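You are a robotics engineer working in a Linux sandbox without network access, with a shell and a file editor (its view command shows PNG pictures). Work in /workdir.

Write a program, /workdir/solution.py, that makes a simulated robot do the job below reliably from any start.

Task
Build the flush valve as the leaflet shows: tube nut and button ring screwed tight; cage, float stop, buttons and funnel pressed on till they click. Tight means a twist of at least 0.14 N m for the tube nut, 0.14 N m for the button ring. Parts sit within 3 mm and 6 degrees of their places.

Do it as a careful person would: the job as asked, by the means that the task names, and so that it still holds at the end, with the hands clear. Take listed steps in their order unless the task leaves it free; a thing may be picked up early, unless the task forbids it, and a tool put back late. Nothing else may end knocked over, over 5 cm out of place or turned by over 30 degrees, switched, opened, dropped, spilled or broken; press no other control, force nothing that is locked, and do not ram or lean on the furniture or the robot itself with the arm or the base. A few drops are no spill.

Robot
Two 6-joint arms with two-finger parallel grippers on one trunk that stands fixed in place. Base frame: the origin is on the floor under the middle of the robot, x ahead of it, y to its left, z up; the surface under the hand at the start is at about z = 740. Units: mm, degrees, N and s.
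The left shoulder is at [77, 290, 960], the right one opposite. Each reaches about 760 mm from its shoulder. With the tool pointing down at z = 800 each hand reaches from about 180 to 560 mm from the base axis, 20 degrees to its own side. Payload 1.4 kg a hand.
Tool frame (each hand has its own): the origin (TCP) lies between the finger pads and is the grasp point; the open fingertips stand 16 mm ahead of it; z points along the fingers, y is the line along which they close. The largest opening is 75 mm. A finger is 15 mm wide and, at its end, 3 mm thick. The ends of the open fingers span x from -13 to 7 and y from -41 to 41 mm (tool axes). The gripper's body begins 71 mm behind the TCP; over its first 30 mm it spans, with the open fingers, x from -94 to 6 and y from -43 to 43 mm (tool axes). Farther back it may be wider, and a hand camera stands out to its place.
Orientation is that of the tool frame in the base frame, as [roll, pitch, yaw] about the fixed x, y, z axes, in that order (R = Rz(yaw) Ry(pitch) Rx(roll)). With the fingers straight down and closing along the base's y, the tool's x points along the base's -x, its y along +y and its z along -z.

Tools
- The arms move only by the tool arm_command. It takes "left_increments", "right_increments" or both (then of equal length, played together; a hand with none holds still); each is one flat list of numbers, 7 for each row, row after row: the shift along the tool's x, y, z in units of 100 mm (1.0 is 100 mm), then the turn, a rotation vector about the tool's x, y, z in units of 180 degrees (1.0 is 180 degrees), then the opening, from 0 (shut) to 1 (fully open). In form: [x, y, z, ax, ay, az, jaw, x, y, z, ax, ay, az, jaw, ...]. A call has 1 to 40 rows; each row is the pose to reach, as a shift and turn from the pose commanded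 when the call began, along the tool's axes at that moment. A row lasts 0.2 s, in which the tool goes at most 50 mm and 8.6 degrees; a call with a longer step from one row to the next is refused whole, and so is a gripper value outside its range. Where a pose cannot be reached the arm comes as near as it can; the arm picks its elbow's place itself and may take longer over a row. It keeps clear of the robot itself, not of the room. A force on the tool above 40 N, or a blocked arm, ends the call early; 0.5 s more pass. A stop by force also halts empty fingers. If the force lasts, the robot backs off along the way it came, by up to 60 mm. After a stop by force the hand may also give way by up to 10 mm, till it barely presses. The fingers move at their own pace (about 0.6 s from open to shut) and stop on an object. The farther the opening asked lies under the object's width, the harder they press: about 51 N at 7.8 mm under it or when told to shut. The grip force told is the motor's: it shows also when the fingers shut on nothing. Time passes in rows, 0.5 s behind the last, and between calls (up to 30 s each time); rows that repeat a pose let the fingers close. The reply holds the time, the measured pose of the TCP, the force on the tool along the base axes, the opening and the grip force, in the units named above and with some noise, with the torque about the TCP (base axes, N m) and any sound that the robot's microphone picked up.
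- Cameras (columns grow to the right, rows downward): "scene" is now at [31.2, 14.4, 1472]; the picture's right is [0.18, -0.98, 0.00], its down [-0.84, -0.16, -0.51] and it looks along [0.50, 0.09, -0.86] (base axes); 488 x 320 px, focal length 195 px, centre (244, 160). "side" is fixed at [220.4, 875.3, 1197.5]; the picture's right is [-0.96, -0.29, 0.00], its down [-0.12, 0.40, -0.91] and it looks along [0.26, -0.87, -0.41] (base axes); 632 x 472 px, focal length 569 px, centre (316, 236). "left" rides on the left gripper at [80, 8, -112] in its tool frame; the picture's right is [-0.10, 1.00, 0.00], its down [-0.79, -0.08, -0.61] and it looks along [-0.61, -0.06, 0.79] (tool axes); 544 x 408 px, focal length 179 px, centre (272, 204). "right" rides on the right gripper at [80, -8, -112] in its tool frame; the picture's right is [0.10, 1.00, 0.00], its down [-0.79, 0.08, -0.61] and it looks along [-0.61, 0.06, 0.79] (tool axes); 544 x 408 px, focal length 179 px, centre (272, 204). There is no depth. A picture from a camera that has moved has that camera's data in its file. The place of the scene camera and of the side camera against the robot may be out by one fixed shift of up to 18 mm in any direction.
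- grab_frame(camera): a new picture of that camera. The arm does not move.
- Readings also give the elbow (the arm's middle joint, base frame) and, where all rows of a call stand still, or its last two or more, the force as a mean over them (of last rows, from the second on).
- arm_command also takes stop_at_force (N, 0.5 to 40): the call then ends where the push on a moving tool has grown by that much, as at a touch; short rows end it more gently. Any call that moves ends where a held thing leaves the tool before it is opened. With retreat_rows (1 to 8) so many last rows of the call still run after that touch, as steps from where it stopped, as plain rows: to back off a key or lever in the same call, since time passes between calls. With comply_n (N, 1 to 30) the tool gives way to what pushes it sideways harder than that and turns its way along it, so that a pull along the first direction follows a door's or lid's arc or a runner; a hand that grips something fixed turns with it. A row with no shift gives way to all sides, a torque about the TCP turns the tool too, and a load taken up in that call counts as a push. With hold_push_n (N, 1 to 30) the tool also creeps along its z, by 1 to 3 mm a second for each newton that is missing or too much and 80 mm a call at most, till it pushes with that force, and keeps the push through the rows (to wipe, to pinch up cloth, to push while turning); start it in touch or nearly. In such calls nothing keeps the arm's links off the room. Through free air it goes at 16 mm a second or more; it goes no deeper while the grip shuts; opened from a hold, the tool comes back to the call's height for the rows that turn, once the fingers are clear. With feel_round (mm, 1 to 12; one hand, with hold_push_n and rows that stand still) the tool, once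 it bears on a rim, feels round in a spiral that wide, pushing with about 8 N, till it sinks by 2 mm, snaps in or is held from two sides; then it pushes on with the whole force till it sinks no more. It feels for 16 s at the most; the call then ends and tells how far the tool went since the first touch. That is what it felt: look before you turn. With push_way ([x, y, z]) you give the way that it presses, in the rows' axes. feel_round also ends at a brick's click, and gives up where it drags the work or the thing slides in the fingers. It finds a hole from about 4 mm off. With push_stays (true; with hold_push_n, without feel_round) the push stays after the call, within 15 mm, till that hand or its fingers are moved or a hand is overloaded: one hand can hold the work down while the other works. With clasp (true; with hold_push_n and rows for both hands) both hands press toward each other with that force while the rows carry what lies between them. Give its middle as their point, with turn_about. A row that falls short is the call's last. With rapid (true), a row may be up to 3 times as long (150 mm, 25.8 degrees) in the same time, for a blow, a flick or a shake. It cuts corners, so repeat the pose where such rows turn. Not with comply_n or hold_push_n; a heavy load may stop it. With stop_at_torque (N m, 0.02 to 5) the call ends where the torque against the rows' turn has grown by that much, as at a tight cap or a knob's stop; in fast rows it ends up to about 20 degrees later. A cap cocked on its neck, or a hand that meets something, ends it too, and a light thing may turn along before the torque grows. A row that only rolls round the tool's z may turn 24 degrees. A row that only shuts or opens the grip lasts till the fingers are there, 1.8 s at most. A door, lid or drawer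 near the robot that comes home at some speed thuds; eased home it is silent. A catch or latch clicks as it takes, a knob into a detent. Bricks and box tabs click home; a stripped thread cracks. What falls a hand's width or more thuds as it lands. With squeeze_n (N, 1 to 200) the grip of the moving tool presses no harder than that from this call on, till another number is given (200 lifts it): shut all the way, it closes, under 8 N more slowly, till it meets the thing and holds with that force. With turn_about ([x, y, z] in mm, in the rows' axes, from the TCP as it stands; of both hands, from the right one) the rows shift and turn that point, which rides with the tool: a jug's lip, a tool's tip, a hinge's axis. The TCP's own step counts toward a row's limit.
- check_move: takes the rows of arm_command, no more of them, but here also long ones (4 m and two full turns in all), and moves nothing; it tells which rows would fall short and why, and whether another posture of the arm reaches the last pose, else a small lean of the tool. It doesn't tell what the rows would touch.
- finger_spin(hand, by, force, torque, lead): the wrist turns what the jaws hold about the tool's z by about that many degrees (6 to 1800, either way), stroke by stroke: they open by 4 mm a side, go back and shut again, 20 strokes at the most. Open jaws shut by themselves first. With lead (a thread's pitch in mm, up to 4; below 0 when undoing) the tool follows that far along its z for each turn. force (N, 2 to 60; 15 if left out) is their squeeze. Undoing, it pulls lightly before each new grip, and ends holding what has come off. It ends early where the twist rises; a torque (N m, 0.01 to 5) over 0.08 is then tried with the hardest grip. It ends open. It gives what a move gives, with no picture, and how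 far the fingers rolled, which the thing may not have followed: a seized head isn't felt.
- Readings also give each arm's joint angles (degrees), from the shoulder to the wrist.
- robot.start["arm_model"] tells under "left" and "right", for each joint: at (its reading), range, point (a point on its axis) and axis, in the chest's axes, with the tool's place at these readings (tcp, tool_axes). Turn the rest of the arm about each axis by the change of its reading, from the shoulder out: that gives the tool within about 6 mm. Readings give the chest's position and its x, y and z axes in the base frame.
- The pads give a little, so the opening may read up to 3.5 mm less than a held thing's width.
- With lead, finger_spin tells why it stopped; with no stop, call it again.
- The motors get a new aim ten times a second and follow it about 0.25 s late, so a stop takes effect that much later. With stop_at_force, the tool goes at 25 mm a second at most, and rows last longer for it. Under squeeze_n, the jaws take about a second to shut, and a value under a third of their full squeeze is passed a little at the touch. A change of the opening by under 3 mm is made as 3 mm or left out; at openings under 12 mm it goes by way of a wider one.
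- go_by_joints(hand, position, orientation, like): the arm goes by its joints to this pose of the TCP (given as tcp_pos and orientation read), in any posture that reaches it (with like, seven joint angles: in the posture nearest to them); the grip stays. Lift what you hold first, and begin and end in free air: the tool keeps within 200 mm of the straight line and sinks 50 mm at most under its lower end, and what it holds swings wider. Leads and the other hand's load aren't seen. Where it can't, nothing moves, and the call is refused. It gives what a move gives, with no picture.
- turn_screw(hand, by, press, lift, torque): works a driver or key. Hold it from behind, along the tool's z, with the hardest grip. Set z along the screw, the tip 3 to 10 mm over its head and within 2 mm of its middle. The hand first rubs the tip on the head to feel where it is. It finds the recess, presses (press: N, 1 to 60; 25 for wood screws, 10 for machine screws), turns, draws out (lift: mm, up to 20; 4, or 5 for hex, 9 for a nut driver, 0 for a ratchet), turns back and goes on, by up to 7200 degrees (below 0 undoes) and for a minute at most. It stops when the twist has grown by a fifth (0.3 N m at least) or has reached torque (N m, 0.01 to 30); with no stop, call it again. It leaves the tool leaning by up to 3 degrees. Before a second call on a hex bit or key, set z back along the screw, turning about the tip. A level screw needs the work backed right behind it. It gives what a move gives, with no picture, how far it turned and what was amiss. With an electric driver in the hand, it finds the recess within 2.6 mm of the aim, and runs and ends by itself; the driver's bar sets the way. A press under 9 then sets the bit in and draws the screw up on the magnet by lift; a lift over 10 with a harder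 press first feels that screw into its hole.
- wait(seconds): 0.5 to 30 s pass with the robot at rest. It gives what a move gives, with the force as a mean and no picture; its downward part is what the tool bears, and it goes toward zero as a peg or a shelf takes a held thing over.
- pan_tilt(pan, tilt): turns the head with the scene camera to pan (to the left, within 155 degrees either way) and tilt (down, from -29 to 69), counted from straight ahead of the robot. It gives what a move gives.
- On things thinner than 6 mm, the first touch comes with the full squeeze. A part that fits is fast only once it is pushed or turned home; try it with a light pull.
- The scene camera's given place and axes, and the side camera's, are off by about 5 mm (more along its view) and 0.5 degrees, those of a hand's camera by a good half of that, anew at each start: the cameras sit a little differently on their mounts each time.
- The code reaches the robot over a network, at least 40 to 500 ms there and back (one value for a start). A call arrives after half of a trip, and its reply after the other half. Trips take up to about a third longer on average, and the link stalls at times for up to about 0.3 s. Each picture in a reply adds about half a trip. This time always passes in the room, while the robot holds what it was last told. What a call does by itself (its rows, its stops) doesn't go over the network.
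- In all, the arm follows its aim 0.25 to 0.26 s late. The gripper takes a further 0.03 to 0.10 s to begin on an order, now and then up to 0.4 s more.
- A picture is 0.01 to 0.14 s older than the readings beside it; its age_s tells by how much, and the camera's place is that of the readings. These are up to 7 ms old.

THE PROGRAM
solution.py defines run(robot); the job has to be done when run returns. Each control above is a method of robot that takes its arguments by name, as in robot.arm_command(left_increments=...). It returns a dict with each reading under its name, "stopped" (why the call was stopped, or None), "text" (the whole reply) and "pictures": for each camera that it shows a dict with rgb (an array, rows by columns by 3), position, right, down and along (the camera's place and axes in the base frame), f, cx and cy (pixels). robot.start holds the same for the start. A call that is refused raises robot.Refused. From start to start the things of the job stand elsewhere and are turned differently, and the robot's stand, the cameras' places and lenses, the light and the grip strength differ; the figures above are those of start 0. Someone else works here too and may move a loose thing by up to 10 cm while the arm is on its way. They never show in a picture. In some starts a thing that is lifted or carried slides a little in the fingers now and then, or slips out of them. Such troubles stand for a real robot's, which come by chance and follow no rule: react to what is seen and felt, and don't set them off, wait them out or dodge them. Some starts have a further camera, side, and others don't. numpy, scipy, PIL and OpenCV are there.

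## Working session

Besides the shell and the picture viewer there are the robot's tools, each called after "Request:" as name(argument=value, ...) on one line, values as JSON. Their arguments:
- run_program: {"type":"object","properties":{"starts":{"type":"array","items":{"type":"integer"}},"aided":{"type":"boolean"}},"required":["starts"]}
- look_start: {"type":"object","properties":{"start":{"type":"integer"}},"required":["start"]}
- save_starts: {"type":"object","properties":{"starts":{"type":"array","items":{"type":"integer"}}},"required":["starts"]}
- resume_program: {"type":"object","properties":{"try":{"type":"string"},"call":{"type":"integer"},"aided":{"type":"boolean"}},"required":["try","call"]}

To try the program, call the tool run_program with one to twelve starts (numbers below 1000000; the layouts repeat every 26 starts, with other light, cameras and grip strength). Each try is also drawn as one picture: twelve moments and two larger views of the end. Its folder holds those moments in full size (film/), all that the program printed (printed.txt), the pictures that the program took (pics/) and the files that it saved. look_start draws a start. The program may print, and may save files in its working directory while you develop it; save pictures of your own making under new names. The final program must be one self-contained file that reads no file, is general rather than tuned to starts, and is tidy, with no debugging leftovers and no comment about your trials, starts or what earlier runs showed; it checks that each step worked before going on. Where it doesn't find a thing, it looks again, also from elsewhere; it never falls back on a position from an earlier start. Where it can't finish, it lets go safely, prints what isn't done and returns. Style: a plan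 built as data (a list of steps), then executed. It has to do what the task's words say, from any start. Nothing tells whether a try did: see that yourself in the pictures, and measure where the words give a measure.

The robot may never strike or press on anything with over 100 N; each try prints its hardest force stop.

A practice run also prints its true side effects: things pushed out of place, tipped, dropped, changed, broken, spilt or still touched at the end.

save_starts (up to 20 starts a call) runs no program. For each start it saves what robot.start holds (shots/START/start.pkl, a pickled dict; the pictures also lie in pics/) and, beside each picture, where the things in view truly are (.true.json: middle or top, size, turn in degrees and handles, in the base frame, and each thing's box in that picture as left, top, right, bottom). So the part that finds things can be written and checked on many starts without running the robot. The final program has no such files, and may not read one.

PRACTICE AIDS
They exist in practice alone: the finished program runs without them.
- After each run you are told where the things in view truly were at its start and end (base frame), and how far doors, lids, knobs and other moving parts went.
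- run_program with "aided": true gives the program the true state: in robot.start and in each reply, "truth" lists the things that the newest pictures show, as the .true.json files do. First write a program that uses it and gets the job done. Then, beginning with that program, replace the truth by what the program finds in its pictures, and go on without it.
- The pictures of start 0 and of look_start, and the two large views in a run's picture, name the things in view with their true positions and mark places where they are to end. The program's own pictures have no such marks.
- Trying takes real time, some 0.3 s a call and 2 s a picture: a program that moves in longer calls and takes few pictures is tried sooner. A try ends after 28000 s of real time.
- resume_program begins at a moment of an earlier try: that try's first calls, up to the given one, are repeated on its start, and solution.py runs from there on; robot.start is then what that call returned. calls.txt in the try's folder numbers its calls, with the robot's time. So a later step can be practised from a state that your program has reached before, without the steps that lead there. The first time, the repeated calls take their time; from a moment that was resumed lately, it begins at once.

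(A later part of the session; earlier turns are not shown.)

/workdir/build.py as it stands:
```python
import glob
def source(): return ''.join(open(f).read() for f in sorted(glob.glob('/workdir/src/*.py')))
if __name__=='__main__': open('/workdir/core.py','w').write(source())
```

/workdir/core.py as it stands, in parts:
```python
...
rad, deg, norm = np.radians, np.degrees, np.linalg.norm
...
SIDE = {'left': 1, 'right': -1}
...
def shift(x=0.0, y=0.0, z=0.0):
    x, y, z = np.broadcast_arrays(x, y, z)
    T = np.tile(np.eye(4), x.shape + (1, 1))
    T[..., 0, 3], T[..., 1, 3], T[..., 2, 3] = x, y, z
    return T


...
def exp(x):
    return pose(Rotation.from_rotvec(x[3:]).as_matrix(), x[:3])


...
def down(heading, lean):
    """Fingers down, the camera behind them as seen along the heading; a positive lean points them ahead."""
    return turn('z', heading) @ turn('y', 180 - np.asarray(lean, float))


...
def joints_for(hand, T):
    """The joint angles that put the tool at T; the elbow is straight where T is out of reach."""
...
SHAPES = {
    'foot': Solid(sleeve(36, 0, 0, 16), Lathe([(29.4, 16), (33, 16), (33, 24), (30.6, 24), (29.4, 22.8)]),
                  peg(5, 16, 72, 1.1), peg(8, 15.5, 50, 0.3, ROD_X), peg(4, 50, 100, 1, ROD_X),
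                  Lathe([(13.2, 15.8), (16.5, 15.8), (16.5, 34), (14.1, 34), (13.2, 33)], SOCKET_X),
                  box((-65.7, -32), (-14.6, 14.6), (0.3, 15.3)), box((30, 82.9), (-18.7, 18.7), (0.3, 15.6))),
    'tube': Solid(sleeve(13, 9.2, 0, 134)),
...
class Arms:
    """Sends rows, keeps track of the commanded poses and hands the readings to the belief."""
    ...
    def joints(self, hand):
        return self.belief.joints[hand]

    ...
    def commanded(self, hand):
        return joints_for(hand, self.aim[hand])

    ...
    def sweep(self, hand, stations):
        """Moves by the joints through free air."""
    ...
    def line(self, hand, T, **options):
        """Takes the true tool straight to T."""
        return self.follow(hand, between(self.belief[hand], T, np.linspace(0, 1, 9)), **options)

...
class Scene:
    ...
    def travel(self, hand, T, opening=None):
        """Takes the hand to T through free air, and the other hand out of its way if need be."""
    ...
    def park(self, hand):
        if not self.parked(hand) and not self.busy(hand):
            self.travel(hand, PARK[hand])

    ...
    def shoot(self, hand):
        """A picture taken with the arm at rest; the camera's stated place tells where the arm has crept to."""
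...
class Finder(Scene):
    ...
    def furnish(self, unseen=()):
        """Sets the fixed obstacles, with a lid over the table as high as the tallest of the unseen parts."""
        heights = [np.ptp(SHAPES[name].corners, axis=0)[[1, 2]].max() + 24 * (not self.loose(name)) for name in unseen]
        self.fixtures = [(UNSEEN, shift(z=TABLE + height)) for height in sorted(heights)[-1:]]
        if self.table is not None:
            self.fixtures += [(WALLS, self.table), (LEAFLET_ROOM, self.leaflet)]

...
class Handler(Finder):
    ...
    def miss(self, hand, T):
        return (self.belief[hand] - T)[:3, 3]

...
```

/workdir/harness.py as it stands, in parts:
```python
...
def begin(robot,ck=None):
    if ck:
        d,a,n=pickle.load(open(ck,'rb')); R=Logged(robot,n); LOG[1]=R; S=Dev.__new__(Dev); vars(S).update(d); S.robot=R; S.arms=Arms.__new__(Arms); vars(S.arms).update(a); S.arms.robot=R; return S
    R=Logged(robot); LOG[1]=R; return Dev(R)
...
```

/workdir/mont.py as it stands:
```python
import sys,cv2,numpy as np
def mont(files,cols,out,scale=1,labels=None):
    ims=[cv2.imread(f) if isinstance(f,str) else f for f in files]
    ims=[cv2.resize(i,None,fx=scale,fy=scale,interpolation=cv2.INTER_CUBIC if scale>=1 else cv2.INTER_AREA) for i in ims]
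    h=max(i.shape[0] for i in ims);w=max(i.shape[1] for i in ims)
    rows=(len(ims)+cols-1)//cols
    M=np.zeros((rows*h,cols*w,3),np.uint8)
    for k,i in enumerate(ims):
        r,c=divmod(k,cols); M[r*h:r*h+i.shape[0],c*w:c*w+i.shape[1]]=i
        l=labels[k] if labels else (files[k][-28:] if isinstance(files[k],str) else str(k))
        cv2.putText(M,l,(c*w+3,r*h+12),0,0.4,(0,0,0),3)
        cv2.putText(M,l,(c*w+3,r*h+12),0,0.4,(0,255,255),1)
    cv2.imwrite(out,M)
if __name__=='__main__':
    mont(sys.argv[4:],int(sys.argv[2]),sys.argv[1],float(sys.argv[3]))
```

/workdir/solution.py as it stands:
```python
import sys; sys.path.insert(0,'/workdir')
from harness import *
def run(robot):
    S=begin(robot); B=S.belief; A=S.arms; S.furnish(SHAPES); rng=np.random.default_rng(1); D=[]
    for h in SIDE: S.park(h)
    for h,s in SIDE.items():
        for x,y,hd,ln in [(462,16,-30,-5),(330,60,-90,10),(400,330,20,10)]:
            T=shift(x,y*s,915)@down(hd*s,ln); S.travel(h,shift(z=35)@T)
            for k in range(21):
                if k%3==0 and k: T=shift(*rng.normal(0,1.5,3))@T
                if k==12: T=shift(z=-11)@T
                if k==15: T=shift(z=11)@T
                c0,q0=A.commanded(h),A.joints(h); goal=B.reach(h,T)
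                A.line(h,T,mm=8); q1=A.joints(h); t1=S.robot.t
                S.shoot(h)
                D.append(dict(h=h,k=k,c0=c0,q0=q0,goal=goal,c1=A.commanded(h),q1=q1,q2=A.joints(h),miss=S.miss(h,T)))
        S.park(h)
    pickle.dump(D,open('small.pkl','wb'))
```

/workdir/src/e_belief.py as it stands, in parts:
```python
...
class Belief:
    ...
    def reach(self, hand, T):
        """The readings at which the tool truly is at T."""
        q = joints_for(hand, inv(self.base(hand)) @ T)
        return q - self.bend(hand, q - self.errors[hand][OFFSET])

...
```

```bash
cd /workdir && cat > exp_small.py <<'E'
import sys; sys.path.insert(0,'/workdir')
from harness import *
F2=np.array([.13,.4,.27,.3,.17,.19])
OLD=Arms.lead
def lead(self,hand,q):
    sense,now,rows=self.sense[hand],self.joints(hand),[]
    if not self.loaded[hand]:
        self.bias[hand]=self.bias[hand]+self.gain*((self.commanded(hand)-now-F2*sense).clip(-5,5)-self.bias[hand])
    self.gain=.4+.6*np.tanh(abs(q[-1]-now).max()/6)
    sense=0*sense
    for goal in q:
        sense,now=sense+(np.sign(goal-now)-sense)*(1-np.exp(-abs(goal-now)/(.6*F2))),goal
        rows.append(goal+self.bias[hand]+F2*sense)
    self.sense[hand]=sense
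    return np.array(rows)
def run(robot):
    S=begin(robot); B=S.belief; A=S.arms; S.furnish(SHAPES); D=[]
    for h in SIDE: S.park(h)
    for h,s in SIDE.items():
        for x,y,hd,ln in [(500,30,-30,25),(350,60,-90,10)]:
          for mode in 'ABC':
            rng=np.random.default_rng(1); Arms.lead=OLD if mode=='A' else lead
            T=shift(x,y*s,905)@down(hd*s,ln)
            if mode=='A': S.travel(h,shift(z=35)@T)
            else: A.sweep(h,[B.reach(h,shift(-20,20*s,50)@T),B.reach(h,shift(z=35)@T)])
            A.gain=1
            for k in range(15):
                if k%3==0 and k: T=shift(*rng.normal(0,1.5,3))@T
                if k==6: T=shift(z=-11)@T
                if k==9: T=shift(z=11)@T
                c0,q0=A.commanded(h),A.joints(h); goal=B.reach(h,T)
                A.line(h,T,mm=8 if mode!='C' else np.clip(norm(S.miss(h,T))/3.5,.1,8)); q1=A.joints(h); t1=S.robot.t
                S.shoot(h)
                D.append(dict(h=h,k=k,mode=mode,c0=c0,q0=q0,goal=goal,c1=A.commanded(h),q1=q1,q2=A.joints(h),miss=S.miss(h,T)))
        S.park(h)
    pickle.dump(D,open('small.pkl','wb'))
E
cp exp_small.py solution.py; python3 - <<'E'
from dv import *
for x,y,hd,ln in [(500,30,-30,25),(350,60,-90,10)]:
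    for dz in (-11,0,35): print(joints_for('left',shift(x,y,905+dz)@down(hd,ln)).round())
    print(joints_for('left',shift(x-20,y+20,955)@down(hd,ln)).round())
print(joints_for('left',shift(462,16,797)@down(-30,-5)).round())
E
```

```text
[32. 44. 64. 47. 91.  1.]
[32. 44. 62. 49. 91.  1.]
[32. 44. 54. 57. 91.  1.]
[31. 36. 64. 55. 90.  1.]
[ 41.  25.  92.  56.  82. -48.]
[ 41.  25.  91.  58.  82. -48.]
[ 41.  24.  84.  66.  82. -48.]
[ 41.  17.  90.  67.  82. -49.]
[35. 82. 14. 89. 90.  5.]
```

```bash
cd /workdir && wc -l src/*.py && cat exp_small.py
```

```text
   161 src/a_geo.py
   256 src/b_solid.py
   110 src/c_parts.py
   189 src/d_picture.py
   251 src/e_belief.py
   155 src/f_arms.py
   268 src/g_scene.py
   386 src/h_find.py
   260 src/i_skills.py
   399 src/j_build.py
  2435 total
import sys; sys.path.insert(0,'/workdir')
from harness import *
F2=np.array([.13,.4,.27,.3,.17,.19])
OLD=Arms.lead
def lead(self,hand,q):
    sense,now,rows=self.sense[hand],self.joints(hand),[]
    if not self.loaded[hand]:
        self.bias[hand]=self.bias[hand]+self.gain*((self.commanded(hand)-now-F2*sense).clip(-5,5)-self.bias[hand])
    self.gain=.4+.6*np.tanh(abs(q[-1]-now).max()/6)
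    sense=0*sense
    for goal in q:
        sense,now=sense+(np.sign(goal-now)-sense)*(1-np.exp(-abs(goal-now)/(.6*F2))),goal
        rows.append(goal+self.bias[hand]+F2*sense)
    self.sense[hand]=sense
    return np.array(rows)
def run(robot):
    S=begin(robot); B=S.belief; A=S.arms; S.furnish(SHAPES); D=[]
    for h in SIDE: S.park(h)
    for h,s in SIDE.items():
        for x,y,hd,ln in [(500,30,-30,25),(350,60,-90,10)]:
          for mode in 'ABC':
            rng=np.random.default_rng(1); Arms.lead=OLD if mode=='A' else lead
            T=shift(x,y*s,905)@down(hd*s,ln)
            if mode=='A': S.travel(h,shift(z=35)@T)
            else: A.sweep(h,[B.reach(h,shift(-20,20*s,50)@T),B.reach(h,shift(z=35)@T)])
            A.gain=1
            for k in range(15):
                if k%3==0 and k: T=shift(*rng.normal(0,1.5,3))@T
                if k==6: T=shift(z=-11)@T
                if k==9: T=shift(z=11)@T
                c0,q0=A.commanded(h),A.joints(h); goal=B.reach(h,T)
                A.line(h,T,mm=8 if mode!='C' else np.clip(norm(S.miss(h,T))/3.5,.1,8)); q1=A.joints(h); t1=S.robot.t
                S.shoot(h)
                D.append(dict(h=h,k=k,mode=mode,c0=c0,q0=q0,goal=goal,c1=A.commanded(h),q1=q1,q2=A.joints(h),miss=S.miss(h,T)))
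        S.park(h)
    pickle.dump(D,open('small.pkl','wb'))
```

```bash
cd /workdir && cat src/f_arms.py
```

```text
# ---------------------------------------------------------------- moving the arms

COMPLIANCE = np.array([0.8, 0.82, 0.82, 2.9, 6.3, 6.3])      # degrees per N m
FRICTION = np.array([0.12, 0.25, 0.15, 0.2, 0.25, 0.18])      # degrees by which a joint trails its command
FULL_OPENING = 75.0


class Trouble(Exception):
    """A step went wrong in a way that another attempt may mend."""


class NoWay(Trouble):
    """No free path leads to where a hand should go."""


def ease(path, mm, degrees):
    """Where along a dense list of poses the rows fall (as fractional indices), starting and ending at half pace."""
    step = inv(path[:-1]) @ path[1:]
    angle = deg(np.arccos(((np.trace(step, axis1=1, axis2=2) - 2) / 2).clip(-1, 1)))
    length = np.r_[0, np.maximum(norm(step[:, :3, 3], axis=1) / mm, angle / degrees).cumsum()]
    pace = np.r_[0.5, np.ones(max(int(np.ceil(length[-1] - 1)), 0)), 0.5] if length[-1] > 0.5 else np.ones(1)
    return np.interp(pace.cumsum() / pace.sum() * length[-1], length, np.arange(len(path)))


class Arms:
    """Sends rows, keeps track of the commanded poses and hands the readings to the belief."""

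    def __init__(self, robot, belief):
        self.robot, self.belief, self.reply = robot, belief, robot.start
        self.aim = {hand: self.read_pose(hand) for hand in SIDE}
        self.jaw = {hand: min(self.opening(hand), FULL_OPENING) for hand in SIDE}
        self.sense = {hand: np.zeros(6) for hand in SIDE}      # the way that each joint has last turned
        self.bias = {hand: np.zeros(6) for hand in SIDE}       # command less reading, apart from friction and load
        self.loaded = dict.fromkeys(SIDE, False)
        self.astray = set()                                    # hands whose commanded pose is only roughly known
        self.heard = ''
        self.take(robot.start)

    def read_pose(self, hand):
        R = Rotation.from_euler('xyz', self.reply[hand + '_orientation'], degrees=True)
        return pose(R.as_matrix(), self.reply[hand + '_tcp_pos'])

    def joints(self, hand):
        return self.belief.joints[hand]

    def opening(self, hand):
        return self.reply[hand + '_opening']

    def load(self, hand):
        """Force and torque on the tool."""
        force = self.reply.get(hand + '_mean force') or self.reply[hand + '_contact_force']
        return np.r_[force, self.reply[hand + '_ft_torque']]

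    def take(self, reply):
        self.reply = reply
        self.heard += ''.join(line for line in reply['text'].splitlines() if line.startswith('heard'))
        for hand in SIDE:
            self.belief.read(hand, joints_for(hand, self.read_pose(hand)))

    def send(self, hand, joints, hold=1, **options):
        """Commands a list of joint angles, row by row; tells whether the arm was let run to the end."""
        poses = [self.aim[hand]]
        for T in links(hand, np.clip(joints, JOINT_MIN - 3, JOINT_MAX + 0.5))[-1]:
            x = log(inv(poses[-1]) @ T)
            count = int(max(norm(x[:3]) / 48, deg(norm(x[3:])) / 8.3)) + 1
            poses += list(between(poses[-1], T, np.arange(1, count + 1) / count))
        return self.play(hand, poses[1:] + poses[-1:] * hold, **options)

    def play(self, hand, poses, may_stop=False, **options):
        for first in range(0, len(poses), 40):
            rows = [np.r_[log(inv(self.aim[hand]) @ T) / np.repeat([100, np.pi], 3), self.jaw[hand] / FULL_OPENING]
                    for T in poses[first:first + 40]]
            self.take(self.robot.arm_command(**{hand + '_increments': np.ravel(rows).tolist()}, **options))
            self.aim[hand] = poses[first + len(rows) - 1]
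            if self.reply['stopped']:
                self.start_afresh(hand)
                if not may_stop:
                    raise Trouble(self.reply['stopped'])
                return False
            if 'as far as the arm can' in self.reply['text']:
                self.astray.add(hand)
                return False
        return True

    def start_afresh(self, hand):
        """Takes the pose that is read for the one that is commanded."""
        self.aim[hand], self.loaded[hand] = self.read_pose(hand), False
        self.bias[hand], self.sense[hand] = np.zeros((2, 6))
        self.astray.discard(hand)

    def commanded(self, hand):
        return joints_for(hand, self.aim[hand])

    def lead(self, hand, q):
        """The commands that take the joints through the readings q against their friction."""
        if hand in self.astray and not self.loaded[hand]:
            self.start_afresh(hand)
        sense, now, rows = self.sense[hand], self.joints(hand), []
        if not self.loaded[hand]:
            self.bias[hand] = (self.commanded(hand) - now - FRICTION * sense).clip(-5, 5)
        for goal in q:
            sense, now = sense + (np.sign(goal - now) - sense) * (1 - np.exp(-abs(goal - now) / 0.2)), goal
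            rows.append(goal + self.bias[hand] + FRICTION * sense)
        self.sense[hand] = sense
        return np.array(rows)

    def sweep(self, hand, stations):
        """Moves by the joints through free air."""
        if hand in self.astray:
            self.start_afresh(hand)
        self.sense[hand] = np.tanh(stations[-1] - ([self.joints(hand)] + stations)[-2])
        stations = [self.commanded(hand), *stations[:-1], stations[-1] + FRICTION * self.sense[hand]]
        rows = [a + (b - a) * at / 40 for a, b in zip(stations, stations[1:])
                for at in ease(links(hand, np.linspace(a, b, 41))[-1], 42, 7.5)]
        self.loaded[hand] = False
        if not self.send(hand, rows):
            raise NoWay('the %s hand falls short on its way' % hand)

    def pushing(self, hand, q, point, force):
        """The commands with which a point of the tool pushes down with a force, where at q it would just touch."""
        points, axes, T = joint_screws(hand, q)
        return q - force * COMPLIANCE * np.cross(axes, carry(T, point)[..., None, :] - points)[..., 2] / 1000

    def follow(self, hand, path, mm=12.0, degrees=7.0, hold=1, touch=False, **options):
        """Takes the true tool along a dense list of poses.

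        touch tells that the move may end against something, so that the next one begins by taking the load off.
        """
        at, q = ease(path, mm, degrees), self.belief.reach(hand, path)
        rows = self.lead(hand, np.stack([np.interp(at, np.arange(len(path)), column) for column in q.T], 1))
        self.loaded[hand] = touch
        return self.send(hand, rows, hold, **options)

    def line(self, hand, T, **options):
        """Takes the true tool straight to T."""
        return self.follow(hand, between(self.belief[hand], T, np.linspace(0, 1, 9)), **options)

    def bear(self, hand, q, point, forces, hold=2, **options):
        """Pushes down with these forces in turn."""
        self.loaded[hand] = True
        return self.send(hand, self.pushing(hand, q, point, np.reshape(forces, (-1, 1))), hold, **options)

    def grip(self, hand, opening, squeeze=200):
        self.jaw[hand] = float(np.clip(opening, 0, FULL_OPENING))
        self.play(hand, [self.aim[hand]], squeeze_n=squeeze)

    def steady_load(self, hand, count):
        """The mean of so many readings of force and torque."""
        loads = [self.load(hand)]
        for _ in range(count - 1):
            self.take(self.robot.wait(seconds=0.5))
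            loads.append(self.load(hand))
        return np.mean(loads, axis=0)
```

Request:
run_program(starts=[3,4], aided=true)

```text
start 3: the program ran to its end; ended at 357 s after 486 calls; force stops 0; side effects: none; picture: runs/028_start3/film.png
truly, at the start (base frame, mm): valve foot middle [502.0, -67.0, 790.0], turned 93.0 degrees; valve seal middle [384.0, -82.0, 747.0], turned 175.0 degrees; valve piston middle [369.0, 361.0, 774.0], turned -18.0 degrees; ring float middle [424.0, 111.0, 755.0], turned 176.0 degrees; overflow tube middle [648.0, -126.0, 807.0], turned -84.0 degrees; side float middle [403.0, 50.0, 754.0], turned -101.0 degrees; valve cover middle [484.0, -453.0, 755.0], turned 52.0 degrees; tube nut middle [633.0, 3.0, 747.0], turned -98.0 degrees; valve cage middle [549.0, 126.0, 768.0], turned -170.0 degrees; float stop middle [721.0, 278.0, 748.0], turned -64.0 degrees; button ring middle [394.0, -179.0, 747.0], turned 67.0 degrees; large flush button middle [675.0, -274.0, 749.0], turned -42.0 degrees; small flush button middle [404.0, 5.0, 747.0], turned 26.0 degrees; overflow funnel middle [503.0, -242.0, 753.0], turned -29.0 degrees
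truly, at the end (base frame, mm): valve foot middle [502.0, -67.0, 790.0], turned 93.0 degrees; valve seal middle [384.0, -82.0, 747.0], turned 175.0 degrees; valve piston middle [369.0, 361.0, 774.0], turned -18.0 degrees; ring float middle [424.0, 111.0, 755.0], turned 176.0 degrees; overflow tube middle [648.0, -126.0, 807.0], turned -84.0 degrees; side float middle [403.0, 50.0, 754.0], turned -101.0 degrees; valve cover middle [484.0, -453.0, 755.0], turned 52.0 degrees; tube nut middle [633.0, 3.0, 747.0], turned -98.0 degrees; valve cage middle [549.0, 126.0, 768.0], turned -170.0 degrees; float stop middle [721.0, 278.0, 748.0], turned -64.0 degrees; button ring middle [394.0, -179.0, 747.0], turned 67.0 degrees; large flush button middle [675.0, -274.0, 749.0], turned -42.0 degrees; small flush button middle [404.0, 5.0, 747.0], turned 26.0 degrees; overflow funnel middle [503.0, -242.0, 753.0], turned -29.0 degrees

start 4: the program ran to its end; ended at 385 s after 469 calls; force stops 0; side effects: none; picture: runs/028_start4/film.png
truly, at the start (base frame, mm): valve foot middle [483.0, 337.0, 790.0], turned -88.0 degrees; valve seal middle [261.0, 14.0, 747.0], turned -24.0 degrees; valve piston middle [353.0, 227.0, 774.0], turned 78.0 degrees; ring float middle [468.0, 13.0, 755.0], turned -15.0 degrees; overflow tube middle [466.0, -152.0, 807.0], turned -57.0 degrees; side float middle [620.0, 307.0, 754.0], turned 163.0 degrees; valve cover middle [341.0, -97.0, 755.0], turned -166.0 degrees; tube nut middle [336.0, -363.0, 747.0], turned 164.0 degrees; valve cage middle [350.0, 321.0, 768.0], turned -107.0 degrees; float stop middle [465.0, 81.0, 748.0], turned 170.0 degrees; button ring middle [462.0, -227.0, 747.0], turned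 32.0 degrees; large flush button middle [529.0, -103.0, 749.0], turned -143.0 degrees; small flush button middle [511.0, -294.0, 747.0], turned 48.0 degrees; overflow funnel middle [371.0, -252.0, 753.0], turned 130.0 degrees
truly, at the end (base frame, mm): valve foot middle [483.0, 337.0, 790.0], turned -88.0 degrees; valve seal middle [261.0, 14.0, 747.0], turned -24.0 degrees; valve piston middle [353.0, 227.0, 774.0], turned 78.0 degrees; ring float middle [468.0, 13.0, 755.0], turned -15.0 degrees; overflow tube middle [466.0, -152.0, 807.0], turned -57.0 degrees; side float middle [620.0, 307.0, 754.0], turned 163.0 degrees; valve cover middle [341.0, -97.0, 755.0], turned -166.0 degrees; tube nut middle [336.0, -363.0, 747.0], turned 164.0 degrees; valve cage middle [350.0, 321.0, 768.0], turned -107.0 degrees; float stop middle [465.0, 81.0, 748.0], turned 170.0 degrees; button ring middle [462.0, -227.0, 747.0], turned 32.0 degrees; large flush button middle [529.0, -103.0, 749.0], turned -143.0 degrees; overflow funnel middle [371.0, -252.0, 753.0], turned 130.0 degrees
```

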